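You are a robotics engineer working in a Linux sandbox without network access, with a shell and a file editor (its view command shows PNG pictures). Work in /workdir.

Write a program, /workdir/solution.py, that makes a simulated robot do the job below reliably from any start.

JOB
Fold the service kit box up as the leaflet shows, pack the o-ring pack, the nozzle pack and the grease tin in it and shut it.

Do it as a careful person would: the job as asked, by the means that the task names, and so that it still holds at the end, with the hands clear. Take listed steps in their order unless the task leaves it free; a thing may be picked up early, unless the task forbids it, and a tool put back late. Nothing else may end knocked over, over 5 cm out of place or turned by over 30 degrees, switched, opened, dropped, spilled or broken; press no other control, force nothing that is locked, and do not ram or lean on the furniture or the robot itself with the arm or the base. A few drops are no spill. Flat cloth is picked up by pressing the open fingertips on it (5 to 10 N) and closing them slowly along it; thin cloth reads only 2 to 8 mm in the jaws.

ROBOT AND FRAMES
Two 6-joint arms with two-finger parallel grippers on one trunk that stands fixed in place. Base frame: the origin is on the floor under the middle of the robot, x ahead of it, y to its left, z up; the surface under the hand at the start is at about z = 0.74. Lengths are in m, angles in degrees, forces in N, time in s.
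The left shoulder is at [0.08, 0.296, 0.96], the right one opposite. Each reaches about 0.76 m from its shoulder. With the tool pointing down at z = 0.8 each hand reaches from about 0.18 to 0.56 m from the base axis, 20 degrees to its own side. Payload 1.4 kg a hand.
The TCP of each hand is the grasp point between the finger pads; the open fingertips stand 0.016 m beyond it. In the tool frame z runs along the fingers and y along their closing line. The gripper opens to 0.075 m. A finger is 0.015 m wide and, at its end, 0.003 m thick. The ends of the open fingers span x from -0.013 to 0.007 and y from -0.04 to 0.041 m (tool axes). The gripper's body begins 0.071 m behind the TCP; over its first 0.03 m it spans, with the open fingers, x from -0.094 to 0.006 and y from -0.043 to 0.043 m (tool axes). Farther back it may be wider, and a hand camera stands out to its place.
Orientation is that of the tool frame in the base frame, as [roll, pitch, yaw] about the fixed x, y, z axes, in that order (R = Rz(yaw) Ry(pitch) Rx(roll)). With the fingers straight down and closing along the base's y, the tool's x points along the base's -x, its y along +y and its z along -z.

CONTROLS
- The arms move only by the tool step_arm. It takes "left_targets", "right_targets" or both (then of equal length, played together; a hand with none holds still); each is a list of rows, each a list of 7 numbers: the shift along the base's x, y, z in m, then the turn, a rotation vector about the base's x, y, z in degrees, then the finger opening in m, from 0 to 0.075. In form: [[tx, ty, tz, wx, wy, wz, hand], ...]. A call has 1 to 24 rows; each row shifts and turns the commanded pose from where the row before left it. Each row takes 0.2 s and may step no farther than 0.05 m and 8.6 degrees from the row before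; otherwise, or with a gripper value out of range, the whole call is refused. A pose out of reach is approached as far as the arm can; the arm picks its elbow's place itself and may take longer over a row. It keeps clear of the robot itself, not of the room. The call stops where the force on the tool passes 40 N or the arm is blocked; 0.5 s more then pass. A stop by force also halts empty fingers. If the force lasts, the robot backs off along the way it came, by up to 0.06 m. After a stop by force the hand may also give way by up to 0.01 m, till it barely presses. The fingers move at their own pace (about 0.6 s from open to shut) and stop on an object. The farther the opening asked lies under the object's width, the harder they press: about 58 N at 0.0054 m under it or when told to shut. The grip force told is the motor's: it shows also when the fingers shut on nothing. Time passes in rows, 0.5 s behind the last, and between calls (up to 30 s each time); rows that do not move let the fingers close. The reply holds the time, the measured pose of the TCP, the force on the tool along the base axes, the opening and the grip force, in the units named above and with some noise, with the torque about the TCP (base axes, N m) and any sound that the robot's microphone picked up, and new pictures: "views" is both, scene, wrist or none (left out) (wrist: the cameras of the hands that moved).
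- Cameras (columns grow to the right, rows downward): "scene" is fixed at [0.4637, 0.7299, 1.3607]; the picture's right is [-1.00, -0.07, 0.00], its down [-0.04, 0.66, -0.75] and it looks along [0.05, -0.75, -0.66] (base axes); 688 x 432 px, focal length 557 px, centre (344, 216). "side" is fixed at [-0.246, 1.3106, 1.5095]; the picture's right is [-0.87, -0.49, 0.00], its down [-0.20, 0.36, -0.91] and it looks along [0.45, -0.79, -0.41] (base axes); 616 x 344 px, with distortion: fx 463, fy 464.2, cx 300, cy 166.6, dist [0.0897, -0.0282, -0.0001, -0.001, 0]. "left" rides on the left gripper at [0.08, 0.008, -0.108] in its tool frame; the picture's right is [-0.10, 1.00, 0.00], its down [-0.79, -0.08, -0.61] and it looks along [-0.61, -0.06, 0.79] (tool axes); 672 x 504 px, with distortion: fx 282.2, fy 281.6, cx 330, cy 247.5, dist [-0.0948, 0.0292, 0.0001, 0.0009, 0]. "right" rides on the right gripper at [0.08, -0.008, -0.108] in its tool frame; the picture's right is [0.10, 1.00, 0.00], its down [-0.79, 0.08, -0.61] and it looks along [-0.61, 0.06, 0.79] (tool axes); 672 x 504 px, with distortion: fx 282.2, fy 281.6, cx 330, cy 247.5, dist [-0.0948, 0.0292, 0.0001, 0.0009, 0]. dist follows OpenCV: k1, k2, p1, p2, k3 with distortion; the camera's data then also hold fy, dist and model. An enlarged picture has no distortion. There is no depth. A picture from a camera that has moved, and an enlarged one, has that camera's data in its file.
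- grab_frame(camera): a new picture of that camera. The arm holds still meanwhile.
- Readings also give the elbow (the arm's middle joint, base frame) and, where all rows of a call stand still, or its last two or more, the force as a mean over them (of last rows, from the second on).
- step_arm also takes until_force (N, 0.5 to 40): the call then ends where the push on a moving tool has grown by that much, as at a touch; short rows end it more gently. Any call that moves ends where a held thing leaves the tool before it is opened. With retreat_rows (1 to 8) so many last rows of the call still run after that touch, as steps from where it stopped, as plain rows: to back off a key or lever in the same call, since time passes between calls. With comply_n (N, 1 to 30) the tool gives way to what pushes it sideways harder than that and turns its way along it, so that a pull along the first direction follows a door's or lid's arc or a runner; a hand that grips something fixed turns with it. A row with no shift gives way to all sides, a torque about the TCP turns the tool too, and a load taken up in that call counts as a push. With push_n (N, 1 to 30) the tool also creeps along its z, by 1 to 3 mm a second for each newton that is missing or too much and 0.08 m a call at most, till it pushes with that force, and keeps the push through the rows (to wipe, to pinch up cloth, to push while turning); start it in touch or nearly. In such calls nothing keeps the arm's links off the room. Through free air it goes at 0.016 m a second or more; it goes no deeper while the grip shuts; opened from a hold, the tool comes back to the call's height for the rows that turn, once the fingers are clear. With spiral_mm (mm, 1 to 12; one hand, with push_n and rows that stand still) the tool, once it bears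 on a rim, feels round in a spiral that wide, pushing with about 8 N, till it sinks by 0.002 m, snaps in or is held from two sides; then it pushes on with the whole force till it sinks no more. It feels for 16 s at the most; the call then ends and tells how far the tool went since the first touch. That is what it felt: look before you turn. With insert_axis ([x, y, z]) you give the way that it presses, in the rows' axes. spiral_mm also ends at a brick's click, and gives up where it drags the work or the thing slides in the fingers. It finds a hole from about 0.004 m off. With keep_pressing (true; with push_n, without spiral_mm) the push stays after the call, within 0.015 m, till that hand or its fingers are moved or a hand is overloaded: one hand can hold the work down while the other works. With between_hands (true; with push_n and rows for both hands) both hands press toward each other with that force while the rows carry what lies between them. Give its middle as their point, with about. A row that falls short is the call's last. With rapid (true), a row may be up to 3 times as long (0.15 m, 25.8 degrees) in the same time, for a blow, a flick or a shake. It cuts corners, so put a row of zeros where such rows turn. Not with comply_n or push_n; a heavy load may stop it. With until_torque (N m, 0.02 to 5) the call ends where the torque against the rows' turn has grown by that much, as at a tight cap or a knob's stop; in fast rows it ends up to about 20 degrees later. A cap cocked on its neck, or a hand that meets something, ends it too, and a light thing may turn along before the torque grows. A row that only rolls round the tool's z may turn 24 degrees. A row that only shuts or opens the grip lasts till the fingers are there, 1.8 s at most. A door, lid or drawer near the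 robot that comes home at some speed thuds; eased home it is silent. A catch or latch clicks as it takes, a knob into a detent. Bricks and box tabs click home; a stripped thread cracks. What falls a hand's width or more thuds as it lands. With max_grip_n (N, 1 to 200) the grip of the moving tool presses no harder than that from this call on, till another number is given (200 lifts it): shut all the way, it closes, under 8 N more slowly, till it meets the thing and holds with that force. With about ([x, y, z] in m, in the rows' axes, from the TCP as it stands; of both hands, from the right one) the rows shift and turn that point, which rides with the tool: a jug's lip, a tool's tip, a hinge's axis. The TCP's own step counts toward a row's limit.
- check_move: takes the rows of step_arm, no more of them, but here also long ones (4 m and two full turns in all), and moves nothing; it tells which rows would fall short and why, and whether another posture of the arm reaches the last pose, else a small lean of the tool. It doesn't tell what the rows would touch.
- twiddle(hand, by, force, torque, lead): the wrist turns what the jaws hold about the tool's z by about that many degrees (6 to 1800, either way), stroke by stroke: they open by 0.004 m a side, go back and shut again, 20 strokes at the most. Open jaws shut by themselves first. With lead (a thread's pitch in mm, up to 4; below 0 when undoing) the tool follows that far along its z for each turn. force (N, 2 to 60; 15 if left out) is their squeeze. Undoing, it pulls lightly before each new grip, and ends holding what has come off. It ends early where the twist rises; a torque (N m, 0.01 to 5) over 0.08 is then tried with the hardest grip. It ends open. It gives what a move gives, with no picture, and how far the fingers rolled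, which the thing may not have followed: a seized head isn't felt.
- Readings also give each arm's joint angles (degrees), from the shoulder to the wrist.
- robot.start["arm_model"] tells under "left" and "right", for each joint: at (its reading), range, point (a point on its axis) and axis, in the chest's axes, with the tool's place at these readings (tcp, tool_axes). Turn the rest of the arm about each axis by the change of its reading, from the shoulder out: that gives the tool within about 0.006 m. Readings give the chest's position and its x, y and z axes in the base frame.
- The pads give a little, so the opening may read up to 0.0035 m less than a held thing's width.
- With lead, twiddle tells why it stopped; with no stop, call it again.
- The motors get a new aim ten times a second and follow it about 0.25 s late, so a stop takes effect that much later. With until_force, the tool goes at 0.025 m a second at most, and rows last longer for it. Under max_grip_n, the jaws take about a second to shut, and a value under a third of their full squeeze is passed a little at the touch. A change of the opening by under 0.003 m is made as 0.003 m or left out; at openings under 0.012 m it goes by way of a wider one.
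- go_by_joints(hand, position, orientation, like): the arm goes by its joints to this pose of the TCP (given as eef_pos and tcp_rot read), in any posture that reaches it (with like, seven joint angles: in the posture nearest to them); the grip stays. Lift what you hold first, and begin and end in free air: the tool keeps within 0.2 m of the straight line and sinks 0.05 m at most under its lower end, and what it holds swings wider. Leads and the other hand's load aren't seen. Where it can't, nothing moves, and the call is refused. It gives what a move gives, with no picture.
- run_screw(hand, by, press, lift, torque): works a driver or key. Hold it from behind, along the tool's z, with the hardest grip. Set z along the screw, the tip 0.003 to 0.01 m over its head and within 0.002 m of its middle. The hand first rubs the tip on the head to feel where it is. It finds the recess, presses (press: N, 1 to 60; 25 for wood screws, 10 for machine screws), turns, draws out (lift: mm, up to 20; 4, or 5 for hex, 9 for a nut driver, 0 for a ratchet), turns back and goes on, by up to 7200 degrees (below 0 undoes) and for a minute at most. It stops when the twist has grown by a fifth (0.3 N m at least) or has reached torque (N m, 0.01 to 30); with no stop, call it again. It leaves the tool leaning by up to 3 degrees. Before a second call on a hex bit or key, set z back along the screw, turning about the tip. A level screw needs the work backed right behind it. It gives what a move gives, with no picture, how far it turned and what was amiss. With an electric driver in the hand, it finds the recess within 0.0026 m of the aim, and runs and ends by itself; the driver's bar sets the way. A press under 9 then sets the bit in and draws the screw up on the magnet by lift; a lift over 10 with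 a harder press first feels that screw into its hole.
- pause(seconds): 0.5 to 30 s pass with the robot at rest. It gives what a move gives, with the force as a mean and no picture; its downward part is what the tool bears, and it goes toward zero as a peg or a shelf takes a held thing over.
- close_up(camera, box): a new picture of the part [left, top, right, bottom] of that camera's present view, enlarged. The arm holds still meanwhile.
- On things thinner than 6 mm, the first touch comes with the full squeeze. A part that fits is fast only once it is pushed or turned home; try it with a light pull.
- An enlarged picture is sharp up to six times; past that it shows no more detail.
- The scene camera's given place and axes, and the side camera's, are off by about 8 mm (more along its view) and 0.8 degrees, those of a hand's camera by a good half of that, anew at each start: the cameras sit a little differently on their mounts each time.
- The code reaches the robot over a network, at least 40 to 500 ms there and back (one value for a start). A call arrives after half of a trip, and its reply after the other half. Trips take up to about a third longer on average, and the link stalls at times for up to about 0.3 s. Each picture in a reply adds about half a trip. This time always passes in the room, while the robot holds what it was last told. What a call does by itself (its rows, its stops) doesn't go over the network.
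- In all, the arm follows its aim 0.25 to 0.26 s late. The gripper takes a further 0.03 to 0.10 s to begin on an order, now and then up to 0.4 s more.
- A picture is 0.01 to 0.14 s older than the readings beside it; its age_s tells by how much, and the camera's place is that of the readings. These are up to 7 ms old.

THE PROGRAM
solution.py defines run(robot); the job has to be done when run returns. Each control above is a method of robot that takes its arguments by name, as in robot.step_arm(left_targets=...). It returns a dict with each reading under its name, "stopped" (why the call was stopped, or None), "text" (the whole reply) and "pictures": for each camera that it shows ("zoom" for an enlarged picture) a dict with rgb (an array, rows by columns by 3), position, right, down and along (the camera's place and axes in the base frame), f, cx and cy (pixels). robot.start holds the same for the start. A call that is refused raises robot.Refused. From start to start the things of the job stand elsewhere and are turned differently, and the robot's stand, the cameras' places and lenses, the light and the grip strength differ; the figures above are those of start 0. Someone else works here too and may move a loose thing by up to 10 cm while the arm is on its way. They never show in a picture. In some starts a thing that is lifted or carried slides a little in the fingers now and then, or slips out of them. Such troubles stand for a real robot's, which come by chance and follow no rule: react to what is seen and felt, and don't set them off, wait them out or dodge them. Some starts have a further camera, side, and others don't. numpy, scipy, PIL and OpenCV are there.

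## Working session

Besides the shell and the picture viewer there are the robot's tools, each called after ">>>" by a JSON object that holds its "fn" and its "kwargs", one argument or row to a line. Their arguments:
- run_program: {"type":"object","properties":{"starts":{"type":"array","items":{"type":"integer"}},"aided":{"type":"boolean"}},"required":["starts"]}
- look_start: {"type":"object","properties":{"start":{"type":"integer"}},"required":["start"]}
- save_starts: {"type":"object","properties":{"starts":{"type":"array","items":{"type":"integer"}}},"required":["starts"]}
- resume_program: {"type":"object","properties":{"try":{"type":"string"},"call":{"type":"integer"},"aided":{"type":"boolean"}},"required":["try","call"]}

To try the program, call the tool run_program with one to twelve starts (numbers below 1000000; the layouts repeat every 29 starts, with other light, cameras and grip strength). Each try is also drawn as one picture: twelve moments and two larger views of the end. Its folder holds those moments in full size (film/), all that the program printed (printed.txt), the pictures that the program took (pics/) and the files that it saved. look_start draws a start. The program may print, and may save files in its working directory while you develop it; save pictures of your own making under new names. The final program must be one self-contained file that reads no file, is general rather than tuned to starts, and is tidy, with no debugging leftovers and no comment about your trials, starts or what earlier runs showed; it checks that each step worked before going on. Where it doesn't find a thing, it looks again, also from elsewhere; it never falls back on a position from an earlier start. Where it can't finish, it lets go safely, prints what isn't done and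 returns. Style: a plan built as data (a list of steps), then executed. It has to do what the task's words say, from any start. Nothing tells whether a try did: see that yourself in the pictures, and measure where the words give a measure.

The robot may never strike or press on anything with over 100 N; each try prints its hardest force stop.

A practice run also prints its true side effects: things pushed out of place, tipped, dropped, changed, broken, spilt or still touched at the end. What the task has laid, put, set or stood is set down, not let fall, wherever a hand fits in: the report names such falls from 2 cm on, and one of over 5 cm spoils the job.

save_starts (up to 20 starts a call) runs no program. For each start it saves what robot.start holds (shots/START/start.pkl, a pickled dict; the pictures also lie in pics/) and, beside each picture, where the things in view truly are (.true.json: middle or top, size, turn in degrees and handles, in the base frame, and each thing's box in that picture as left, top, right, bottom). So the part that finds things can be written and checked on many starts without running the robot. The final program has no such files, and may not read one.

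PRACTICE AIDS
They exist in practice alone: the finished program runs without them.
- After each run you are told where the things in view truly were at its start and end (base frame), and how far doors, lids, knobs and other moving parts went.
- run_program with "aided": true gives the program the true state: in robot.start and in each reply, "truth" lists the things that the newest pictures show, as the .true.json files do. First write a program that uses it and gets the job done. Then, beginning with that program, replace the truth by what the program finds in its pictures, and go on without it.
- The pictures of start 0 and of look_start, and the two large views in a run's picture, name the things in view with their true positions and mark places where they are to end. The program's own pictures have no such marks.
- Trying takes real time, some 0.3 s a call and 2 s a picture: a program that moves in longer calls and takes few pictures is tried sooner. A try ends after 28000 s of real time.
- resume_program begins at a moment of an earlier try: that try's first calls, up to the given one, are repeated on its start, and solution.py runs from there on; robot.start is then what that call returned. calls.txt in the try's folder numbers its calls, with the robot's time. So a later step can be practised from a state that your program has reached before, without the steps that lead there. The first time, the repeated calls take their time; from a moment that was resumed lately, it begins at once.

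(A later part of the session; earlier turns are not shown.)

```bash
cd /workdir; cat src/task.py src/motion.py
```

```text
# ---------------------------------------------------------------- handling the things

# Poses of the left hand's fingertips for calibration: place (mm), roll, pitch and yaw.
HIGH_VIEWS = [((-30, 60, 160), 0, 0, 0), ((30, 170, 140), -25, 10, -40), ((-20, 0, 140), 12, 12, 30)]
LOW_VIEWS = [((0, 180, 70), -55, 8, 0), ((0, 110, 70), -30, 5, 0), ((-25, 0, 45), 0, 0, 0), ((-20, 60, 90), 22, 10, 0),
             ((0, 60, 70), 0, 10, -80), ((-80, 30, 60), 0, 28, 0), ((-60, 90, 80), -10, 0, 30)]

# The blank's place for folding, and where the card and the hands sweep low over the table (mm).
HOME = pose(None, (.375, 0, TABLE))
WORK_AREA = [np.divide(corners, 1000) for corners in (
    [(170, 140), (610, 135), (670, 70), (670, -70), (605, -165), (545, -215), (345, -295), (170, -295)],
    [(170, 0), (170, 270), (435, 270), (495, 215), (495, 0)])]


def room(points, areas):
    """The least distance of points from the convex hulls of the areas; below zero inside."""
    hulls = [cv2.convexHull(np.float32(area[:, :2])) for area in areas]
    return min(-cv2.pointPolygonTest(hull, (float(p[0]), float(p[1])), True) for hull in hulls for p in points)


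def clear_of_board(way):
    points = apply(way.T, np.vstack(hand_parts(way.opening)))
    return np.hypot(np.maximum(points[:, 0] - BOARD[:, 0].max(), 0), np.maximum(points[:, 2] - BOARD[:, 2].max(), 0)).min() > .026


class Job(Folder):
    """All that the steps of the plan do and check."""

    def __init__(self, robot):
        super().__init__(Rig(robot), None)
        self.eyes = Eyes(self.rig)
        self.things = [Thing("o-ring pack", (75, 45, 18), dark_blue, (32, 25)),
                       Thing("nozzle pack", (85, 36, 19), yellow, (27, -29)),
                       Thing("grease tin", (47, 47, 18), red, (-46, -2))]
        self.looks, self.tips, self.places = {hand: [] for hand in HANDS}, {hand: [] for hand in HANDS}, []
        self.held = {}
        self.seen, self.trust = dict.fromkeys(HINGES, 0.), 1.

    # Looking and calibrating.

    def find_blank(self):
        self.park(*HANDS)
        for camera in CAMERAS:
            view = self.eyes.take(camera)
            box = search_card([view], Box(pose(None, (.39, 0, TABLE))), .22, 44)
            fit_card([view], box, np.zeros(6), {}, [[.015] * 3 + [.05] * 3], [.015, .01, .006, .003, .002])
            hits = agreement([view], box)
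            if share(hits) > .8 and hits.sum() > 100:
                self.box = box
                return self.survey(HIGH_VIEWS, HOME, .08)
        raise Trouble("no camera shows the blank")

    def survey(self, poses, frame, slack):
        """Calibrate the arms and the cameras on the flat blank, seen from these poses."""
        def seen_from(hand):
            view, arm = self.eyes.aligned(hand, self.box, slack), self.arms[hand]
            return [(arm.q, arm.side, len(self.places), inv(self.box.T) @ view.T)] if view else []

        looks = {hand: seen_from(hand) for hand in HANDS}
        for hand, s in SIGN.items():
            arm = self.arms[hand]
            for (x, y, z), roll, pitch, yaw in poses:
                way = self.way(leaning(s * roll, pitch, s * yaw), (x, s * y, z), OPEN * (z < 50), frame=frame)
                if not arm.reaches(way.T):
                    continue
                self.rig.go(hand, way, speed=.2)
                looks[hand] += seen_from(hand)
                if way.opening:
                    view = self.eyes.take(hand, apply(arm.T, tip_marks(OPEN + .05)))
                    pixels = fingertips_in(view, arm.mount, arm.opening)
                    self.tips[hand] += [] if pixels is None else [(view, arm.opening, pixels)]
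            self.park(hand)
        if min(map(len, looks.values())) <= len(poses) / 2:
            raise Trouble("the hands' cameras show too little of the blank")
        looks = {hand: self.looks[hand] + looks[hand] for hand in HANDS}
        places, misfits = calibrate(self.arms, looks, self.tips, [*self.places, self.box.T])
        self.misfits = misfits
        if np.percentile(misfits, 80) > .002:
            raise Trouble("the views of the blank disagree")
        self.looks, self.places, self.box.T = looks, places, places[-1]
        for hand in HANDS:
            self.rig.go(hand, Way(PARK[hand], 0.))
        self.eyes.register(self.box)

    def look(self, creases={}):
        """Park the hands and see how the card and the things lie now.

        Where the pictures leave doubt, look wider, at all folds, and from elsewhere.
        """
        creases = {name: span for name, span in creases.items() if name not in self.latched}
        folds = {name: creases.get(name, (0, 111)) for name in HINGES
                 if name in creases or self.box.angles[name] > 5 and name not in self.latched}
        loose = [thing for thing in self.things if thing.T is not None and not thing.packed]
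        sights = []
        for margin, sought, shift in ((.05, creases, 0), (.2, folds, 0), (.1, folds, .07)):
            self.park(*HANDS)
            if shift:
                self.rig.move({hand: [Way(PARK[hand], 0.).moved(shift * np.array([-.3, s, .2]))] for hand, s in SIGN.items()})
            views = [self.eyes.take(camera, extent(self.box, margin)) for camera in CAMERAS]
            for thing in loose:
                thing.find(views, thing.T[:3, 3], .12)
            for view in views:
                view.hidden |= silhouette(view, [thing.corners(2) for thing in loose], 2)
            sights.append(follow_card(views, self.box, self.seen, sought))
            if share(sights[-1].hits) > min(.82, self.trust - .05):
                break
        box = max(sights, key=lambda box: share(box.hits))
        if share(box.hits) < .5:
            raise Trouble("the pictures do not show the box clearly")
        self.box, self.seen, self.trust = box, dict(box.angles), share(box.hits)
        for thing in self.things:
            thing.T = self.berth(thing) if thing.packed else thing.T

    def search_table(self, things):
        """Look for things all over the table: from the parking poses, then from over either side."""
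        for y in (None, .33, .12):
            views = [self.eyes.take("scene")]
            for hand, s in SIGN.items():
                if y:
                    self.rig.go(hand, Way(tool_at(leaning(0, 5), np.array([.30, s * y, .96])), 0.), speed=.2)
                views.append(self.eyes.take(hand))
                self.park(hand)
            things = [thing for thing in things if not thing.find(views, np.array([.42, -.02, TABLE]), .42)]
            if not things:
                return
        raise Trouble(f"the {things[0].name} is nowhere to be seen")

    # Moving things.

    def hand_for(self, thing):
        return "left" if thing.T[1, 3] > self.box.T[1, 3] else "right"

    def reaching(self, hand, point, roll=0, push=(0, 0, 0)):
        """Shut fingertips at a point, leaning by a roll, and outward where it is far."""
        out = (point - self.arms[hand].shoulder) * [1, 1, 0]
        tilt = np.clip((np.linalg.norm(out) - .43) * 210, 0, 42)
        R = rotvec(np.cross(unit(out), UP) * np.radians(tilt)) @ leaning(roll)
        return Way(tool_at(R, point), 0., push)

    def slide(self, tracks, force, lean=0):
        """Press fingertips on the first points of their tracks and draw what lies there along."""
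        def ways(part, push=0, pull=0):
            return {hand: [self.reaching(hand, p, -SIGN[hand] * lean, pull * unit(track[-1] - track[0]) - push * UP)
                           for p in track[part]] for hand, track in tracks.items()}

        for hand, (first,) in ways(slice(1)).items():
            self.approach(hand, first.moved(.01 * UP), within=.002)
        self.rig.move(ways(slice(1), 2), .012)
        self.rig.move(ways(slice(1), force), .012)
        self.rig.move(ways(slice(None), force, .4 * force), .05)
        self.rig.move({hand: self.rise(hand, .04) for hand in tracks}, .05)

    def straighten(self):
        """Slide the blank toward its place. The fingertips creep on the card, so they go further."""
        d = difference(self.box.T, HOME)
        travel = np.linalg.norm(d[:3]) + .105 * abs(d[5])
        d *= min(1.08 + .008 / travel, .13 / np.linalg.norm(d[:3]))
        self.slide({hand: [apply(shifted(self.box.T, d * t), (-.01, .105 * s, CARD)) for t in np.linspace(0, 1, 6)]
                    for hand, s in SIGN.items()}, 11, 20)

    def others(self, thing):
        return [other.corners() for other in self.things if other is not thing]

    def sweep(self):
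        """The area that the blank covers on its way to its working place."""
        return [np.vstack([outline_points(self.box), outline_points(Box(HOME))])]

    def grasp_for(self, hand, thing):
        """The best way to take a thing from above, if there is one."""
        yaws = np.arange(-90, 91, 15) if thing.round else (yaw_of(thing.T) + 90) % 180 + np.array([-270, -90, 90])
        opening = min(thing.size[1] + .024, OPEN)
        ways = {yaw: Way(tool_at(leaning(0, 0, yaw), thing.T[:3, 3] + .005 * UP), opening) for yaw in yaws if abs(yaw) < 130}

        def merit(yaw):
            fingers = apply(ways[yaw].T, block((-20, 7), np.array([-1, 1]) * (opening * 500 + 5), 0))
            return min(room(fingers, self.others(thing)), .012) - 1e-5 * abs(yaw)

        for yaw in sorted(ways, key=merit, reverse=True):
            if self.arms[hand].reaches(ways[yaw].T, ways[yaw].moved(.07 * UP).T) and clear_of_board(ways[yaw]):
                return ways[yaw]

    def draw_near(self, hand, thing):
        """Draw a thing that cannot be taken where it lies to where it can."""
        start, areas = thing.T[:3, 3], [*self.others(thing), outline_points(self.box)]
        ends = block(np.arange(min(start[0] * 1000 + 60, 380), 540, 15), np.arange(-335, 255, 15), TABLE * 1000)
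        ends = ends[np.abs(np.linalg.norm((ends - self.arms[hand].shoulder)[:, :2], axis=1) - .36) < .07]
        end = max(ends, key=lambda end: 3 * min(room(np.linspace(start, end, 6)[2:], areas), .055) - np.linalg.norm(end - start))
        self.slide({hand: np.linspace(start, end, 6) + thing.size[2] * UP}, 5)
        thing.T = pose(thing.T[:3, :3], end)

    def pick(self, thing):
        """Take a thing up and tell the hand; a thing that first had to be drawn nearer gives None."""
        hand = self.hand_for(thing)
        for _ in range(4):
            seen, grasp = thing.T[:3, 3], self.grasp_for(hand, thing)
            over = grasp.moved(.06 * UP) if grasp else self.reaching(hand, seen + .08 * UP)
            self.approach(hand, over, self.headroom(hand), .003)
            if not thing.find([self.eyes.take(hand)], seen, .12):
                self.park(hand)
                self.search_table([thing])
                return None
            if np.linalg.norm(thing.T[:3, 3] - seen) < .012:
                break
        grasp = self.grasp_for(hand, thing)
        if grasp is None:
            return self.draw_near(hand, thing)
        self.rig.go(hand, grasp.moved(.025 * UP))
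        self.rig.reach(hand, grasp, speed=.06, within=.002)
        self.rig.grip(hand, 0., max_grip_n=25)
        self.held[hand] = thing
        self.check_hold(hand)
        thing.T = self.arms[hand].T @ inv(grasp.T) @ thing.T
        return hand

    def headroom(self, hand):
        """The height for the fingertips to cross the box at."""
        return max(outline_points(self.box)[:, 2].max() - TABLE + .02, .065) if hand == "right" else .075

    def check_hold(self, hand):
        thing = self.held[hand]
        if abs(self.arms[hand].opening - thing.size[1] + .001) > .005:
            raise Trouble(f"the {thing.name} is not held properly")

    def put(self, hand, target, height):
        """Carry the held thing to a pose and set it down there."""
        thing, arm = self.held[hand], self.arms[hand]
        hold = inv(thing.T) @ arm.T
        askew = yaw_of(hold @ pose(DOWN))
        there = Way(target @ pose(rz(-askew if thing.round else 180 * round(askew / 180))) @ hold, 0.)
        self.approach(hand, there.moved(min(height - .005, .058) * UP), height, .003)
        self.check_hold(hand)
        self.rig.go(hand, there.moved(.015 * UP), speed=.06)
        self.rig.reach(hand, there, speed=.04, within=.0015)
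        thing.T = target
        self.release(hand)

    def release(self, hand):
        self.rig.grip(hand, min(self.held.pop(hand).size[1] + .009, OPEN), max_grip_n=200)

    def set_aside(self, areas):
        """Move the first thing that lies in any of these areas to a free spot."""
        thing = self.in_the_way(areas)[0]
        hand = self.pick(thing)
        if hand:
            spots = block(np.arange(385, 540, 10), np.arange(185, 256, 10) if hand == "left" else np.arange(-335, -200, 10), 740)
            spots = spots[np.linalg.norm((spots - self.arms[hand].shoulder)[:, :2], axis=1) < .468]
            outline = thing.corners() @ thing.T[:3, :3] - thing.T[:3, 3] @ thing.T[:3, :3]
            spot = max(spots, key=lambda p: 3 * min(room(outline + p, [*areas, *self.others(thing)]), .02)
                       + min(room(outline + p, WORK_AREA), .015) - .02 * p[0] - .1 * abs(p[1]))
            self.put(hand, pose(None, spot), .035)
            thing.aside = spot

    def in_the_way(self, areas):
        """The things in these areas, except those for which there is no better spot."""
        return [thing for thing in self.things if not thing.packed and room(thing.corners(), areas) < .004
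                and np.linalg.norm(thing.T[:3, 3] - thing.aside) > .015]

    def withdraw(self):
        """Set down what is held, let go of the card, and park."""
        with suppress(*self.rig.troubles):
            self.rig.ease()
        for hand, arm in self.arms.items():
            with suppress(*self.rig.troubles):
                if hand in self.held and arm.opening > .01:
                    self.rig.go(hand, Way(arm.T, 0.).moved((TABLE + .005 - apply(arm.T, TIP)[2]) * UP), until_force=8)
            with suppress(*self.rig.troubles):
                if hand in self.held:
                    self.release(hand)
                elif apply(arm.T, TIP)[2] < TABLE + .19:
                    self.rig.back_off(hand)
        for hand in HANDS * 2:
            with suppress(*self.rig.troubles):
                self.park(hand)

    def berth(self, thing):
        return self.frame @ pose(None, (*np.divide(thing.berth, 1000), CARD - .001))

    def pack(self, thing):
        hand, berth = self.pick(thing), self.berth(thing)
        if hand:
            self.put(hand, berth, self.headroom(hand))
            self.rig.go(hand, *self.rise(hand, .07))
            thing.packed = thing.find([self.eyes.take(hand)], berth[:3, 3], .015)

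    def locked(self):
        angles = self.box.angles
        return angles["front wall"] > 82 and angles["wall top"] + angles["inner wall"] > 168

    def front_is_lifted(self):
        return self.box.at(-163.8, 0, 0, "inner wall")[2] - self.box.T[2, 3] > .0115
< truncated lines 293-338 >
...ial(getattr, thing, "packed"), {}, [between], 7)
               for thing in job.things]
    return [
        Step("find the blank", job.find_blank, lambda: len(job.places) > 0, None),
        Step("find the things to pack", partial(job.search_table, job.things),
             lambda: all(thing.T is not None for thing in job.things), None),
        Step("lay the blank straight", job.straighten, partial(job.lies_at, HOME), {}, [way], 8),
        Step("calibrate close to the blank", lambda: job.survey(LOW_VIEWS, job.box.T, .01), lambda: len(job.places) > 1,
             {}, [flat, room]),
        bend("lift the right side", job.lift_right_side, "right side", 6, 110, {"right side": (0, 45)}, flat, room),
        bend("lift the left side", job.lift_left_side, "left side", 6, 110, {"right side": (0, 111), "left side": (0, 45)}, room),
        *[bend(f"stand the {hand} side up", partial(job.stand_side, hand), f"{hand} side", 76, 100,
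               {f"{hand} side": (0, 111)}, room) for hand in ("right", "left")],
        *ears,
        place("turn the front to the left", job.turn_box, .385, .045),
        Step("lift the front wall", job.lift_front, job.front_is_lifted, dict.fromkeys(front, (0, 45)), [turned, room]),
        bend("bend the front wall's top", job.roll_front, "wall top", 45, 110, front, turned, room),
        Step("lock the front wall", job.lock_front, job.locked, front | {"inner wall": (0, 111)}, [turned, room]),
        *flaps,
        *packing,
        Step("shut the box", job.shut, job.is_shut, back | {"lid": (0, 96), "tuck": (-12, 102)}, [between]),
    ]


def first_to_do(step):
    return next((first_to_do(need) for need in step.needs if not need.done()), step)


def attempt(job, name, act):
    try:
        act()
    except job.rig.troubles as trouble:
        print(f"Trouble while trying to {name}: {trouble}")
        job.withdraw()
        return False
    return True


def carry_out(job, goal):
    """Work on a step, and on what it needs, till the pictures show it done."""
    tries = Counter()
    while not goal.done():
        step = first_to_do(goal)
        tries[step.name] += 1
        if tries[step.name] > step.tries:
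            raise Trouble(f"cannot {step.name}")
        attempt(job, step.name, step.act)
        if step.creases is not None and not any(attempt(job, "look", partial(job.look, step.creases)) for _ in range(2)):
            raise Trouble("cannot see the box")


def run(robot):
    job = Job(robot)
    steps = plan(job)
    try:
        while steps:
            carry_out(job, steps[0])
            steps.pop(0)
        print("The box is folded, packed and shut.")
    except job.rig.troubles as trouble:
        job.withdraw()
        print(f"Giving up: {trouble}. Not done: " + "; ".join(step.name for step in steps))


# ---------------------------------------------------------------- moving the arms

DOWN = np.diag([-1., 1., -1.])
TIP = np.array([0, 0, .016])
UP = np.array([0, 0, 1.])
OPEN = 0.075


def leaning(roll=0, pitch=0, yaw=0):
    """Tool axes: fingers down, then pointing to the left by roll and ahead by pitch."""
    return rx(roll) @ ry(-pitch) @ rz(yaw) @ DOWN


def tool_at(R, tips):
    return pose(R, tips - R @ TIP)


def read_pose(reply, hand):
    R = Rotation.from_euler("xyz", reply[hand + "_tcp_rot"], degrees=True).as_matrix()
    return pose(R, reply[hand + "_eef_pos"])


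def row_for(d, opening):
    return np.r_[d[:3], np.degrees(d[3:]), np.clip(opening, 0, OPEN)].tolist()


class Trouble(Exception):
    """A step cannot go on as planned."""


class Arm:
    """One arm: its readings, their calibration, and the lead that its soft joints need."""

    FRICTION = np.radians([.43, .45, 1., 1.05, 1.1, .95])
    FRICTION_PER_LOAD = np.radians([0, .16, 0, 0, 0, 0])
    SAG = np.radians([0, -.25, -.15, 0, 0, 0])
    STIFFNESS = np.array([80., 80, 80, 10, 10, 10])
    MOST_LEAD = np.radians(9)
    BACKLASH = np.radians([.13, .1, .04, .06, .07, .08])

    def __init__(self, start, hand):
        self.hand = hand
        self.chain = Chain(start, hand)
        self.side = np.zeros(6)
        self.push = np.zeros(3)
        self.aim = read_pose(start, hand)
        self.aim_known = False
        self.grip = start[hand + "_opening"]
        self.read(start)
        self.told_mount = inv(self.aim) @ View(start["pictures"][hand]).told
        self.mount = self.told_mount
        self.offsets = np.zeros(6)
        self.base = np.eye(4)
        self.flange = np.eye(4)
        self.shoulder = self.chain.points[0]

    def read(self, reply):
        self.q = self.chain.ik(read_pose(reply, self.hand), np.radians(reply[self.hand + "_joint angles"])[Chain.REAL])
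        self.opening = reply[self.hand + "_opening"]
        self.force = np.array(reply[self.hand + "_contact_force"])

    def true_pose(self, q, side=0):
        return self.base @ self.chain.fk(q + self.offsets - side * self.BACKLASH) @ self.flange

    @property
    def T(self):
        return self.true_pose(self.q, self.side)

    @property
    def camera(self):
        return self.T @ self.mount

    def joints_for(self, T, q, lean=25):
        """Joint readings for a true pose, which the tool may miss by this lean."""
        goal = inv(self.base) @ T @ inv(self.flange)
        margins = np.radians([4, 4, 4, np.interp(np.degrees(q[2]), (35, 60), (8, 4)), 4, 4])
        q = self.chain.ik(goal, q + self.offsets, self.chain.limits + self.offsets[:, None] + np.outer(margins, [1, -1]))
        d = difference(self.chain.fk(q), goal)
        if np.linalg.norm(d[:3]) > .003 or np.degrees(np.linalg.norm(d[3:])) > lean:
            raise Trouble(f"the {self.hand} hand does not reach {T[:3, 3].round(3)}")
        return q - self.offsets

    def reaches(self, *poses):
        try:
            for T in poses:
                self.joints_for(T, self.chain.ik(tool_at(DOWN, (.35, T[1, 3], .85)), self.chain.q0), .5)
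        except Trouble:
            return False
        return True

    def stiffness(self, shift):
        """The force that the soft joints give for a shift of the tool."""
        J = self.chain.jacobian(self.q)[1][:3]
        return np.linalg.solve(J / self.STIFFNESS @ J.T, shift)

    def shoulder_load(self, q):
        T, P, A = self.chain.frames(q)
        masses = zip((1, .9, .6, .6), ((P[1] + P[2]) / 2, (P[2] + P[3]) / 2, (P[4] + P[5]) / 2, apply(T, [-.044, 0, -.1])))
        return abs(sum(np.cross(p - P[1], [0, 0, -9.8 * m]) @ A[1] for m, p in masses))

    def lead(self, q, side):
        return side * (self.FRICTION + self.FRICTION_PER_LOAD * self.shoulder_load(q)) + self.SAG

    def aims_along(self, ways):
        """The commanded poses that make the tool follow these waypoints, and the last sides."""
        q, side, aims = self.q, self.side.copy(), []
        turned = q - side * self.BACKLASH
        for way in ways:
            q = self.joints_for(way.T, q)
            step = q - turned
            moving = np.abs(step) > np.radians(.06)
            side = np.where(step * side > 0, side, np.where(moving, np.sign(step), side))
            turned = np.where(step * side > 0, q, turned)
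            extra = self.chain.jacobian(q)[1][:3].T @ way.push / self.STIFFNESS
            extra /= max(np.abs(extra).max() / self.MOST_LEAD, 1)
            side = np.where(~moving & (np.abs(extra) > np.radians(.15)), np.sign(extra), side)
            aims.append(self.chain.fk(q + side * self.BACKLASH + self.lead(q, side) + extra))
        return aims, side

    def steps_along(self, ways, speed):
        steps = [Way(self.T, self.grip, self.push)]
        for way in ways:
            steps += steps[-1].steps_to(way, speed)
        return steps[1:]

    def rows_along(self, steps):
        """The rows of step_arm for these steps, and the sides that they leave the joints on.

        The fingers answer sooner than the arm, so they get their orders a row later.
        """
        aims, side = self.aims_along(steps)
        rows, last = [], self.aim
        for aim, opening in zip(aims + aims[-1:], [self.grip] + [way.opening for way in steps]):
            d = difference(last, aim)
            n = int(max(np.linalg.norm(d[:3]) / .048, np.degrees(np.linalg.norm(d[3:])) / 8.4)) + 1
            rows += [row_for(d / n, opening)] * n
            last = aim
        return rows, side


class Way:
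    """A waypoint: true pose of the tool, finger opening, and the push that it is to give."""

    def __init__(self, T, opening=None, push=(0, 0, 0)):
        self.T, self.opening, self.push = T, opening, np.array(push, float)

    def moved(self, shift, push=(0, 0, 0)):
        return Way(pose(self.T[:3, :3], self.T[:3, 3] + shift), self.opening, push)

    def steps_to(self, other, speed):
        """Waypoints a row apart up to the other, the fingertips going straight."""
        tip = pose(None, TIP)
        d = difference(self.T @ tip, other.T @ tip)
        turn = np.linalg.norm(d[3:])
        opening = self.opening if other.opening is None else other.opening
        n = int(max(max(np.linalg.norm(d[:3]), .1 * turn) / (speed * .2), turn / .11,
                    np.linalg.norm(other.push - self.push) / 4)) + 1
        return [Way(shifted(self.T @ tip, d * t) @ inv(tip), self.opening + t * (opening - self.opening),
                    self.push + t * (other.push - self.push)) for t in np.arange(1, n + 1) / n]


class Rig:
    """Both arms and the calls to the robot."""

    def __init__(self, robot):
        self.robot = robot
        self.reply = robot.start
        self.arms = {hand: Arm(robot.start, hand) for hand in HANDS}
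        self.clicks = 0

    @property
    def troubles(self):
        return Trouble, self.robot.Refused

    def take(self, reply):
        self.reply = reply
        self.clicks += reply["text"].count("click")
        for arm in self.arms.values():
            arm.read(reply)
            if reply["stopped"] or f"{arm.hand} hand out of reach" in reply["text"]:
                arm.aim, arm.side, arm.push, arm.aim_known = read_pose(reply, arm.hand), np.zeros(6), np.zeros(3), False

    def play(self, rows, **options):
        """Give hands their rows, equally many each. Tells how many were played till the end or a stop."""
        played = 0
        while played < min(map(len, rows.values())):
            parts = {hand + "_targets": part[played:played + 24] for hand, part in rows.items()}
            reply = self.robot.step_arm(**parts, **options)
            last = re.search(r"(?:stopped in|arm can:) row (\d+)", reply["text"])
            count = int(last.group(1)) if last else 24
            for hand, part in rows.items():
                arm = self.arms[hand]
                for row in part[played:played + count]:
                    arm.aim, arm.grip = shifted(arm.aim, np.r_[row[:3], np.radians(row[3:6])]), row[6]
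            played += count
            self.take(reply)
            if any(float(short) > .005 for short in re.findall(r"short by ([\d.]+) m", reply["text"])):
                raise Trouble("a hand fell short of its way")
            if reply["stopped"]:
                break
        return played

    def move(self, paths, speed=.1, **options):
        """Take hands through lists of waypoints, together.

        Card that slides out from between open fingers ends a call too; the move then goes on.
        """
        pressing = {hand: [Way(arm.T, arm.grip, arm.push)] for hand, arm in self.arms.items()
                    if hand not in paths and arm.push.any()}
        paths = {hand: self.arms[hand].steps_along(ways, speed) for hand, ways in paths.items()}
        while True:
            plans = {hand: self.arms[hand].rows_along(ways) for hand, ways in paths.items()}
            count = max(len(rows) for rows, _ in plans.values())
            count += count > 4
            played = self.play({hand: rows + [[0] * 6 + rows[-1][6:]] * (count - len(rows))
                                for hand, (rows, _) in plans.items()}, **options)
            stopped = self.reply["stopped"]
            if not stopped:
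                for hand, (_, sides) in plans.items():
                    self.arms[hand].side, self.arms[hand].push = sides, paths[hand][-1].push
            if not stopped or "until_force" in options:
                return
            if "left the tool" not in stopped or all(self.arms[hand].grip == 0 for hand in paths):
                raise Trouble(stopped)
            if pressing:
                self.move(pressing)
            paths = {hand: ways[min(played, len(ways)) - 1:] for hand, ways in paths.items()}

    def go(self, hand, *ways, speed=.1, **options):
        self.move({hand: ways}, speed, **options)

    def reach(self, hand, *ways, speed=.1, within=.0012):
        """Go through free air and correct what the joints' friction leaves at the end."""
        self.go(hand, *ways, speed=speed)
        for _ in range(4):
            if np.linalg.norm(apply(self.arms[hand].T, TIP) - apply(ways[-1].T, TIP)) < within:
                break
            self.go(hand, ways[-1])

    def follow(self, hand, ways, speed=.04, within=.0015, most=(6, 6, 10)):
        """Go through waypoints against a load, pushing harder where the tool falls behind."""
        arm, more = self.arms[hand], np.zeros(3)
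        for way in ways:
            for _ in range(3):
                self.go(hand, Way(way.T, way.opening, way.push + more), speed=speed)
                error = apply(way.T, TIP) - apply(arm.T, TIP)
                more = np.clip(more + .7 * arm.stiffness(error), np.negative(most), most)
                if np.linalg.norm(error) < within:
                    break

    def reset(self, hand, T):
        """Command a pose outright, so that the aim is known again."""
        arm = self.arms[hand]
        aim = arm.chain.fk(arm.joints_for(T, arm.q))
        reply = self.robot.go_by_joints(
            hand=hand, position=aim[:3, 3].tolist(), like=self.reply[hand + "_joint angles"],
            orientation=Rotation.from_matrix(aim[:3, :3]).as_euler("xyz", degrees=True).tolist())
        arm.aim, arm.side, arm.push, arm.aim_known = aim, np.zeros(6), np.zeros(3), True
        self.take(reply)

    def ease(self):
        """Bring the aims back to where the hands are, so that they push no more."""
        rows = {}
        for hand, arm in self.arms.items():
            rows[hand] = [row_for(difference(arm.aim, arm.chain.fk(arm.q + arm.SAG)) / 6, arm.grip)] * 6
            arm.side, arm.push = np.zeros(6), np.zeros(3)
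        self.play(rows)

    def back_off(self, hand):
        """Let go of the card and draw back along the fingers."""
        arm = self.arms[hand]
        self.grip(hand, min(arm.opening + .012 * (arm.opening > .001), OPEN), max_grip_n=200)
        self.play({hand: [row_for(np.r_[-.035 * arm.T[:3, 2] + .012 * UP, 0, 0, 0] / 4, arm.grip)] * 4})

    def grip(self, hand, opening, **options):
        self.play({hand: [row_for(np.zeros(6), opening)] * 2}, **options)
```

```bash
cd /workdir; cat src/card.py src/vision.py src/body.py src/track.py
```

```text
# ---------------------------------------------------------------- the card
# Box frame: origin on the table under the middle of the floor, x from the front wall to the
# lid, y to the left, z up. Outlines are those of the flat blank, in mm.

TABLE = 0.74
CARD = 0.003


def mirrored(points):
    return [(x, -y) for x, y in points[::-1]]


def both_halves(points):
    return points + mirrored(points)


def card_panels():
    """name: (parent, a point of the hinge, hinge axis, outline clockwise from above)."""
    panels = {
        "floor": (None, None, None, both_halves([(-69.1, 86.5), (69.1, 86.5)])),
        "front wall": ("floor", (-69.1, 0), (0, 1), both_halves([(-114.8, 87.9), (-69.1, 87.9)])),
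        "wall top": ("front wall", (-114, 0), (0, 1), both_halves([(-120.9, 83.9), (-114, 83.9)])),
        "inner wall": ("wall top", (-120.9, 0), (0, 1), both_halves(
            [(-163.8, 31.3), (-166.8, 32.8), (-166.8, 63.7), (-163.8, 65.2), (-163.8, 80.9), (-120.9, 83.9)])),
        "back wall": ("floor", (69.1, 0), (0, -1), both_halves([(69.1, 86.7), (114.9, 86.7)])),
        "lid": ("back wall", (114, 0), (0, -1), both_halves([(114, 83), (243.6, 83)])),
        "tuck": ("lid", (242.6, 0), (0, -1), both_halves([(242.6, 77.9), (280.4, 65.8)])),
    }
    for hand, s in zip(HANDS, (1, -1)):
        for name, parent, point, axis, outline in (
                ("side", "floor", (0, 86.5), (s, 0), [(-66.3, 86.5), (-66.3, 131.8), (66.3, 131.8), (66.3, 86.5)]),
                ("front ear", hand + " side", (-65.7, 110), (0, 1),
                 [(-65.7, 89.8), (-124.3, 89.8), (-124.3, 119.7), (-104.1, 129.8), (-65.7, 129.8)]),
                ("back ear", hand + " side", (65.7, 110), (0, -1),
                 [(65.7, 129.8), (98.7, 129.9), (119.1, 119.8), (119.1, 89.8), (65.7, 89.8)]),
                ("wing", "lid", (178, 82), (s, 0),
                 [(121, 82), (122.4, 89.8), (129.8, 99.9), (144.2, 110.4), (161.7, 119.4), (222.5, 119.4), (237, 82)])):
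            panels[f"{hand} {name}"] = (parent, (point[0], s * point[1]), axis, outline if s > 0 else mirrored(outline))
    return panels


PANELS = card_panels()
HINGES = [name for name in PANELS if name != "floor"]
SLOT = [(-60, 29.4), (-60, 65.2), (-64.5, 65.2), (-64.5, 29.4)]


def hinge_line(name):
    _, point, axis, _ = PANELS[name]
    return np.array([point[0] / 1000, point[1] / 1000, CARD / 2]), np.array([axis[0], axis[1], 0.])


class Box:
    """Where the card lies and how far each of its creases is bent (degrees)."""

    def __init__(self, T, angles=None):
        self.T = T
        self.angles = dict.fromkeys(HINGES, 0.) | (angles or {})

    def bent(self, angles, still="floor"):
        """The card with other angles, one panel staying where it is."""
        box = Box(self.T, self.angles | angles)
        if still != "floor":
            box.T = self.frames()[still] @ inv(box.frames()[still]) @ box.T
        return box

    def frames(self):
        """For each panel, the pose that takes points of the flat blank to the base frame."""
        F = {"floor": self.T}
        for name in HINGES:
            F[name] = F[PANELS[name][0]] @ turn_about(*hinge_line(name), np.radians(self.angles[name]))
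        return F

    def at(self, x, y, z, panel="floor"):
        """A point given in mm on the flat blank, carried along by a panel."""
        return apply(self.T if panel == "floor" else self.frames()[panel], np.array([x, y, z]) / 1000)


# ---------------------------------------------------------------- seeing the card

def whiteness(rgb):
    """High on the card's faces; low on its brown cuts, on the table and on what is dark."""
    c = rgb.astype(np.float32) / 255
    return cv2.GaussianBlur(np.maximum(c.min(2) - .5 * np.maximum(c[..., 0] - c[..., 2], 0) + .06, 0), (0, 0), .6)


class View:
    """A picture with its camera."""

    def __init__(self, picture, T=None):
        self.rgb = picture["rgb"]
        self.f = np.array([picture["f"], picture.get("fy", picture["f"])])
        self.c = np.array([picture["cx"], picture["cy"]])
        self.dist = np.array(picture.get("dist", np.zeros(5)), float)
        axes = np.array([picture["right"], picture["down"], picture["along"]]).T
        self.told = pose(Rotation.from_matrix(axes).as_matrix(), picture["position"])
        self.T = self.told if T is None else T
        self.size = np.array(self.rgb.shape[1::-1])
        self.white = whiteness(self.rgb)
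        self.hidden = np.zeros(self.rgb.shape[:2], np.uint8)

    def project(self, points, T=None):
        """Pixels of points; those behind the camera land far outside the picture."""
        p = apply(inv(self.T if T is None else T), points)
        x = p[..., :2] / np.maximum(p[..., 2:], 1e-3)
        r2 = np.minimum((x ** 2).sum(-1, keepdims=True), 3)
        k1, k2, p1, p2, _ = self.dist
        skew = 2 * x[..., :1] * x[..., 1:] * [p1, p2] + (r2 + 2 * x ** 2) * [p2, p1]
        return (x * (1 + k1 * r2 + k2 * r2 ** 2) + skew) * self.f + self.c - .5

    def rays(self, pixels):
        K = np.array([[self.f[0], 0, self.c[0] - .5], [0, self.f[1], self.c[1] - .5], [0, 0, 1]])
        x = cv2.undistortPointsIter(np.asarray(pixels, float).reshape(-1, 1, 2), K, self.dist, None, None,
                                    (cv2.TERM_CRITERIA_COUNT, 20, 0))[:, 0]
        return np.c_[x, np.ones(len(x))] @ self.T[:3, :3].T

    def on_level(self, pixels, z):
        d = self.rays(pixels)
        return self.T[:3, 3] + d * ((z - self.T[2, 3]) / np.minimum(d[:, 2:], -1e-3))

    def sample(self, image, pixels):
        p = np.asarray(pixels, np.float32)
        return map_coordinates(image, [p[..., 1], p[..., 0]], order=1, mode="nearest")

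    def from_above(self, image, xs, ys, z):
        """An image of this view laid on a level grid; what is out of sight is not a number."""
        u = self.project(np.stack(np.broadcast_arrays(xs[:, None], ys[None, :], z), -1)).astype(np.float32)
        return cv2.remap(image, u[..., 0], u[..., 1], cv2.INTER_LINEAR, borderValue=np.nan)

    def shows(self, pixels, margin=2):
        inside = ((pixels >= margin) & (pixels < self.size - 1 - margin)).all(-1)
        u = np.clip(np.round(pixels), 0, self.size - 1).astype(int)
        return inside & (self.hidden[u[..., 1], u[..., 0]] == 0)


# ---------------------------------------------------------------- the shape of the arms

def block(x, y, z):
    return np.array(np.meshgrid(x, y, z)).reshape(3, -1).T / 1000


def ball(centre, radius):
    d = np.array([v for v in block(*[(-1, 0, 1)] * 3) if v.any()])
    return centre + radius * d / np.linalg.norm(d, axis=1, keepdims=True)


FINGER_SECTIONS = [(16, -4.3, 2.2), (0, -15, 4.5), (-15, -29, 8), (-31, -48, 15), (-50, -80, 22)]


def hand_parts(opening):
    """Convex pieces of a hand in its tool frame, each as its corners."""
    parts = [block((-94, 7), (-50, 50), (-71, -101)), block((-75, -13), (-31, 31), (-101, -190)),
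             block((-14, 90), (-16, 16), (-112, -128)), block((76, 108), (-24, 24), (-108, -138))]
    for s in (1, -1):
        y = s * opening * 500
        sections = [block((x, 7), (y, y + s * thick), z) for z, x, thick in FINGER_SECTIONS]
        parts += [np.vstack(pair) for pair in zip(sections, sections[1:])]
        parts.append(block((-94, 8), (y - s * 3, y + s * 23), (-50, -71)))
    return parts


def arm_parts(arm):
    """Convex pieces of a whole arm in the base frame."""
    _, P, A = arm.chain.frames(arm.q + arm.offsets)
    P = apply(arm.base, P)
    motor = 1.5 * P[4] - .5 * P[5]
    links = [(P[1], .05, P[2], .055), (P[2], .055, P[3], .045), (P[3], .048, motor, .046), (P[4], .042, P[5], .036)]
    return [apply(arm.T, part) for part in hand_parts(arm.opening)] + [
        np.vstack([ball(a, r), ball(b, t)]) for a, r, b, t in links]


def silhouette(view, parts, margin):
    """Mask of the pixels that convex pieces cover."""
    mask = np.zeros(view.rgb.shape[:2], np.uint8)
    for part in parts:
        a, b = np.triu_indices(len(part), 1)
        if apply(inv(view.T), part)[:, 2].min() < .05:
            part = np.vstack([part[a] + t * (part[b] - part[a]) for t in np.linspace(0, 1, 9)])
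        p = apply(inv(view.T), part)
        ahead = (p[:, 2] > .01) & (np.hypot(p[:, 0], p[:, 1]) < 2.5 * p[:, 2])
        if ahead.sum() > 2:
            cv2.fillConvexPoly(mask, cv2.convexHull(view.project(part[ahead]).round().astype(np.int32)), 1)
    return cv2.dilate(mask, np.ones((2 * margin + 1,) * 2, np.uint8))


# ---------------------------------------------------------------- fitting the card to pictures

def card_edges(spacing=3.):
    """Points along the panels' edges: panel, panel beyond its crease (or -1), crease, place on
    the flat blank, direction and outward normal."""
    names = list(PANELS)
    outlines = [(name, PANELS[name][3]) for name in HINGES] + [("floor", SLOT), ("floor", mirrored(SLOT))]
    found = []
    for name, outline in outlines:
        creases = [other for other in HINGES if other == name or PANELS[other][0] == name]
        for a, b in zip(np.array(outline, float), np.roll(outline, -1, 0)):
            length = np.linalg.norm(b - a)
            along = (b - a) / length
            on = [c for c in creases if abs(along @ PANELS[c][2]) > .99 and
                  abs((a - PANELS[c][1]) @ [along[1], -along[0]]) < 1.6]
            beyond = names.index(PANELS[name][0] if on[0] == name else on[0]) if on else -1
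            for s in np.linspace(1.5, length - 1.5, int(length / spacing) + 1) if length > 5 else ():
                found.append((names.index(name), beyond, HINGES.index(on[0]) if on else 0,
                              *(a + s * along) / 1000, *along, -along[1], along[0]))
    found = np.array(found)
    return *found[:, :3].T.astype(int), *[np.c_[found[:, k:k + 2], np.zeros(len(found))] for k in (3, 5, 7)]


def carried_by(name):
    return [] if name == "floor" else [name] + carried_by(PANELS[name][0])


def half_planes(outline):
    hull = cv2.convexHull(np.float32(outline) / 1000, clockwise=False)[:, 0].astype(float)
    d = np.roll(hull, -1, 0) - hull
    normals = np.c_[d[:, 1], -d[:, 0]] / np.linalg.norm(d, axis=1, keepdims=True)
    return normals, (normals * hull).sum(1)


EDGE_PANEL, EDGE_BEYOND, EDGE_CREASE, EDGE_POINT, EDGE_ALONG, EDGE_OUT = card_edges()
CARRIED = np.array([[hinge in carried_by(name) for hinge in HINGES] for name in PANELS])
HULLS = [half_planes(PANELS[name][3]) for name in PANELS]


def in_line(frames, eye, points, own):
    """Which points have a panel other than their own before them, and which behind them."""
    before, behind = np.zeros((2, len(points)), bool)
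    distance = np.linalg.norm(points - eye, axis=1)
    for k, (F, (normals, bounds)) in enumerate(zip(frames, HULLS)):
        e, p = apply(inv(F), eye), apply(inv(F), points)
        for level in (0, CARD):
            t = (level - e[2]) / np.where(np.abs(p[:, 2] - e[2]) < 1e-9, 1e-9, p[:, 2] - e[2])
            hit = (t > 0) & (own != k) & ((e[:2] + t[:, None] * (p[:, :2] - e[:2])) @ normals.T < bounds + .0003).all(1)
            before |= hit & ((1 - t) * distance > .002)
            behind |= hit & ((t - 1) * distance > .005)
    return before, behind


def visible_edges(view, box, among=True):
    """Edge points where the camera sees white card end: index, place, pixel, outward normal there.

    These are cut edges whose dark face shows, and cuts and folds that stand against the room,
    but not the shaded feet of the walls.
    """
    frames = np.array([F for F in map(box.frames().get, PANELS)])
    eye = view.T[:3, 3]
    inner = np.array([apply(inv(F), eye)[2] > CARD / 2 for F in frames])
    folded = np.array([box.angles[name] > 40 for name in HINGES])
    k = np.flatnonzero(among & ((EDGE_BEYOND < 0) | folded[EDGE_CREASE] & ~inner[EDGE_PANEL] & inner[EDGE_BEYOND]))
    panel = EDGE_PANEL[k]
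    P, along, out = (np.einsum("nij,nj->ni", frames[panel, :3, :3], v) for v in (
        EDGE_POINT[k] + np.outer(inner[panel], [0, 0, CARD]), EDGE_ALONG[k], EDGE_OUT[k]))
    P += frames[panel, :3, 3]
    u = view.project(P)
    t = view.project(P + 1e-4 * along) - u
    n = np.c_[-t[:, 1], t[:, 0]] / (np.linalg.norm(t, axis=1, keepdims=True) + 1e-12)
    across = ((view.project(P + 1e-4 * out) - u) * n).sum(1)
    n *= np.sign(across)[:, None]
    depth = np.maximum((P - eye) @ view.T[:3, 2], 1e-3)
    slant = np.abs(across) * 1e4 * depth / view.f[0]
    dark = (EDGE_BEYOND[k] < 0) & (((eye - P) * out).sum(1) * CARD * view.f[0] / depth ** 2 > .8)
    before, behind = in_line(frames, eye, P, panel)
    shaded = (EDGE_BEYOND[k] == 0) & (frames[panel, 2, 2] < .6)
    good = view.shows(u) & (depth > .03) & (slant > .12) & ~before & ~shaded & (dark | ~behind)
    return k[good], P[good], u[good], n[good]


def find_edges(view, u, n, radius):
    """Where white card ends along each normal: offset in pixels and strength."""
    s = np.arange(-radius - 1, radius + 1.01, .5)
    line = u[:, None] + n[:, None] * s[None, :, None]
    white = view.sample(view.white, line)
    fall = (white[:, :-2] - white[:, 2:]) / (white[:, :-2] + .25) * view.shows(line[:, 1:-1], 0)
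    s = s[1:-1]
    j = np.clip((np.minimum(fall, .2 + .2 * fall) * np.exp(-(s / radius) ** 2)).argmax(1), 1, len(s) - 2)
    rows = np.arange(len(j))
    drop = white[:, :-2] - white[:, 2:]
    for _ in range(2):
        j = np.clip(j + np.sign(drop[rows, j + 1] - drop[rows, j - 1]).astype(int) *
                    (np.maximum(drop[rows, j + 1], drop[rows, j - 1]) > drop[rows, j]), 1, len(s) - 2)
    a, b, c = drop[rows, j - 1], drop[rows, j], drop[rows, j + 1]
    return s[j] + .25 * np.clip((a - c) / np.minimum(a - 2 * b + c, -1e-6), -2, 2), fall[rows, j]


def twisted(T, d, centre):
    R = rotvec(d[3:])
    return pose(R, centre + d[:3] - R @ centre) @ T


def fit_card(views, box, place, bends, cameras, radii, among=True):
    """Fit the card, and the cameras, to the edges in the views.

    place, bends and cameras are the spreads of the box's pose, of its creases and of each
    camera's pose; radii are the search widths of the rounds, in metres.
    """
    centre = box.T[:3, 3].copy()
    spread = np.r_[place, np.radians([bends.get(name, 0) for name in HINGES]), np.ravel(cameras)] + 1e-7
    x = np.zeros(len(spread))
    first, starts = box, [view.T for view in views]
    for radius in radii:
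        found = []
        for view in views:
            k, P, u, n = visible_edges(view, box, among)
            reach = float(np.clip(radius * view.f[0] / np.linalg.norm(centre - view.T[:3, 3]), 1.5, 45))
            offset, strength = find_edges(view, u, n, reach)
            local = np.einsum("nij,nj->ni", np.array([inv(F) for F in map(box.frames().get, PANELS)])[EDGE_PANEL[k]],
                              np.c_[P, np.ones(len(P))])
            good = strength > .06
            found.append((EDGE_PANEL[k][good], local[good], (u + n * offset[:, None])[good], n[good], reach))
        for _ in range(3):
            frames = box.frames()
            stack = np.array([frames[name] for name in PANELS])
            pivots = np.array([apply(frames[name], hinge_line(name)[0]) for name in HINGES])
            axes = np.array([frames[name][:3, :3] @ hinge_line(name)[1] for name in HINGES])
            H, g = np.diag(spread ** -2.), x / spread ** 2
            for i, (view, (panel, local, target, n, reach)) in enumerate(zip(views, found)):
                P = np.einsum("nij,nj->ni", stack[panel], local)[:, :3]
                u = view.project(P)
                r = ((u - target) * n).sum(1)
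                G = np.stack([((view.project(P + e) - u) * n).sum(1) / 1e-5 for e in np.eye(3) * 1e-5], 1)
                J = np.zeros((len(P), len(x)))
                J[:, :6] = np.c_[G, np.cross(P - centre, G)]
                J[:, 6:20] = np.einsum("nhi,ni->nh", np.cross(axes, P[:, None] - pivots), G) * CARRIED[panel]
                J[:, 20 + 6 * i:26 + 6 * i] = -J[:, :6]
                scale = max(.5, reach / 4)
                w = 1 / (1 + (r / scale) ** 2) ** 2 / (2.5 * scale) ** 2
                H += J.T @ (J * w[:, None])
                g += J.T @ (w * r)
            x -= np.linalg.solve(H, g)
            box = Box(twisted(first.T, x[:6], centre),
                      {name: first.angles[name] + np.degrees(x[6 + j]) for j, name in enumerate(HINGES)})
            for i, view in enumerate(views):
                view.T = twisted(starts[i], x[20 + 6 * i:26 + 6 * i], centre)
    box.spread = np.sqrt(np.diag(np.linalg.inv(H)))
    return box


def agreement(views, box, among=True, within=.0015):
    """For each edge point in sight, whether the picture has an edge there."""
    found = []
    for view in views:
        _, _, u, n = visible_edges(view, box, among)
        reach = max(within * view.f[0] / np.linalg.norm(box.T[:3, 3] - view.T[:3, 3]), 1)
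        offset, strength = find_edges(view, u, n, 1.5 * reach)
        found.append((strength > .06) & (np.abs(offset) < reach))
    return np.concatenate(found)


def share(hits):
    return hits.sum() / (len(hits) + 4)


def edges_carried_by(creases):
    """Which edge points move with any of these creases."""
    return CARRIED[:, [HINGES.index(name) for name in creases]].any(1)[EDGE_PANEL]


def scan_crease(views, box, crease, angles, among=True):
    """The card with a crease at that of the angles which the pictures bear out best."""
    among = edges_carried_by([crease]) & among

    def score(angle):
        hits = agreement(views, box.bent({crease: angle}), among, .0025)
        return 2 * hits.sum() - len(hits) - .05 * abs(angle - box.angles[crease])

    return box.bent({crease: max(angles, key=score)})


def search_card(views, box, reach, turn, among=True, cell=.004):
    """The card, shifted by up to reach and turned by up to turn to where its outline stands out best."""
    n, m = int(reach / cell), int(.32 / cell)
    turns = np.arange(-turn, turn + .1, 2)
    grid = np.arange(-n - m, n + m + 1) * cell
    centre = box.T[:3, 3]
    total = np.zeros((len(turns), 2 * n + 1, 2 * n + 1), np.float32)
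    for view in views:
        whole = copy.copy(view)
        whole.shows = lambda pixels: np.ones(len(pixels), bool)
        _, P, u, normal = (v[::4] for v in visible_edges(whole, box, among))
        light = np.where(view.hidden, np.nan, np.log(view.white + .1)).astype(np.float32)
        step = normal * .005 * view.f[0] / np.linalg.norm(P - view.T[:3, 3], axis=1, keepdims=True)
        levels = np.round((P[:, 2] - TABLE - CARD) / .015) * .015 + TABLE + CARD
        for z in np.unique(levels):
            image = view.from_above(light, centre[0] + grid, centre[1] + grid, z)
            here = (levels == z) & (np.abs(u - view.c) < 1.6 * view.f).all(1)
            if here.any():
                pairs = np.stack([view.on_level(u[here] + s * step[here], z) - centre for s in (-1, 1)], 1)
                for sheet, angle in zip(total, turns):
                    for (i, j), (k, l) in np.clip(np.round((pairs @ rz(angle).T)[..., :2] / cell).astype(int) + m, 0, 2 * m):
                        fall = image[i:i + 2 * n + 1, j:j + 2 * n + 1] - image[k:k + 2 * n + 1, l:l + 2 * n + 1]
                        sheet += np.where(np.isnan(fall), 0, np.clip(fall, -.4, .4) - .1)
    a, i, j = np.unravel_index(total.argmax(), total.shape)
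    return Box(twisted(box.T, np.array([(i - n) * cell, (j - n) * cell, 0, 0, 0, np.radians(turns[a])]), centre), box.angles)


# ---------------------------------------------------------------- calibration

TIP_MARK = np.array([.0065, .0012, .012])


def tip_marks(opening):
    return np.array([TIP_MARK * [1, s, 1] + [0, s * opening / 2, 0] for s in (1, -1)])


def fingertips_in(view, mount, opening):
    """Pixels of the two fingertips in an enlarged picture of the hand's own camera."""
    red = cv2.GaussianBlur(view.rgb[..., 0].astype(np.float32), (0, 0), 1)
    rows, columns = np.indices(red.shape)
    found = []
    for mark in tip_marks(opening):
        u = view.project(mark, mount)
        mm = view.f[0] * .001 / np.linalg.norm(mark - mount[:3, 3])
        near = np.hypot(columns - u[0], rows - u[1]) < 18 * mm
        dark = np.percentile(red[near], 4)
        light = np.percentile(red[near & (red > dark + 40)], 25) if (red[near] > dark + 40).any() else dark
        count, labels, stats, _ = cv2.connectedComponentsWithStats((near & (red < (dark + light) / 2)).astype(np.uint8))
        if count < 2:
            return None
        y, x = np.nonzero(labels == 1 + stats[1:, cv2.CC_STAT_AREA].argmax())
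        end = y < y.min() + 2.5 * mm
        if np.ptp(x[end]) > 7 * mm or np.hypot(x[end].mean() - u[0], y.min() - u[1]) > 15 * mm:
            return None
        found.append([x[end].mean(), y[end].mean()])
    return np.array(found)


def calibrate(arms, looks, tips, places):
    """Fit each arm's joint offsets, base and camera mount to its views of the blank.

    looks: per hand, (joints, sides, number of the blank's place, camera pose in the box frame);
    tips: per hand, (view, opening, pixels). Gives the blank's places and the misfit of each look.
    """
    spread = np.r_[np.radians([1.5] * 6), [.006] * 3, np.radians([.8] * 3), [.004] * 3, np.radians([.4] * 3),
                   [.001] * 3, np.radians([.2] * 3)]
    shoulder = {hand: arm.chain.points[1] for hand, arm in arms.items()}
    first = 3 * len(places)

    def misfits(x):
        moved = [twisted(T, np.array([dx, dy, 0, 0, 0, turn]) * .05, T[:3, 3])
                 for T, (dx, dy, turn) in zip(places, x[:first].reshape(-1, 3) * [1, 1, 4])]
        seen, pixels = [], []
        for (hand, arm), p in zip(arms.items(), x[first:].reshape(len(arms), -1) * spread):
            arm.offsets = p[:6]
            arm.base = twisted(np.eye(4), p[6:12], shoulder[hand])
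            arm.mount = arm.told_mount @ shifted(np.eye(4), p[12:18])
            arm.flange = shifted(np.eye(4), p[18:])
            for q, side, place, camera in looks[hand]:
                d = difference(arm.true_pose(q, side), moved[place] @ camera @ inv(arm.mount))
                seen.append(d / np.repeat([.0005, .002], 3) / max(np.linalg.norm(camera[:3, 3]) / .25, 1) ** 2)
            for view, opening, found in tips[hand]:
                pixels.append((view.project(tip_marks(opening), arm.mount) - found).ravel() / (view.f[0] * .001))
        return moved, np.array(seen), np.ravel(pixels)

    def residuals(x, soft):
        _, seen, pixels = misfits(x)
        return np.r_[(seen / (1 + (seen / soft) ** 2) ** .25).ravel(), pixels, x]

    x = np.zeros(first + len(arms) * len(spread))
    for soft in (30, 3):
        x = least_squares(residuals, x, x_scale="jac", max_nfev=6, args=(soft,)).x
    moved, seen, _ = misfits(x)
    return moved, np.linalg.norm(seen[:, :3], axis=1) * .0005
```

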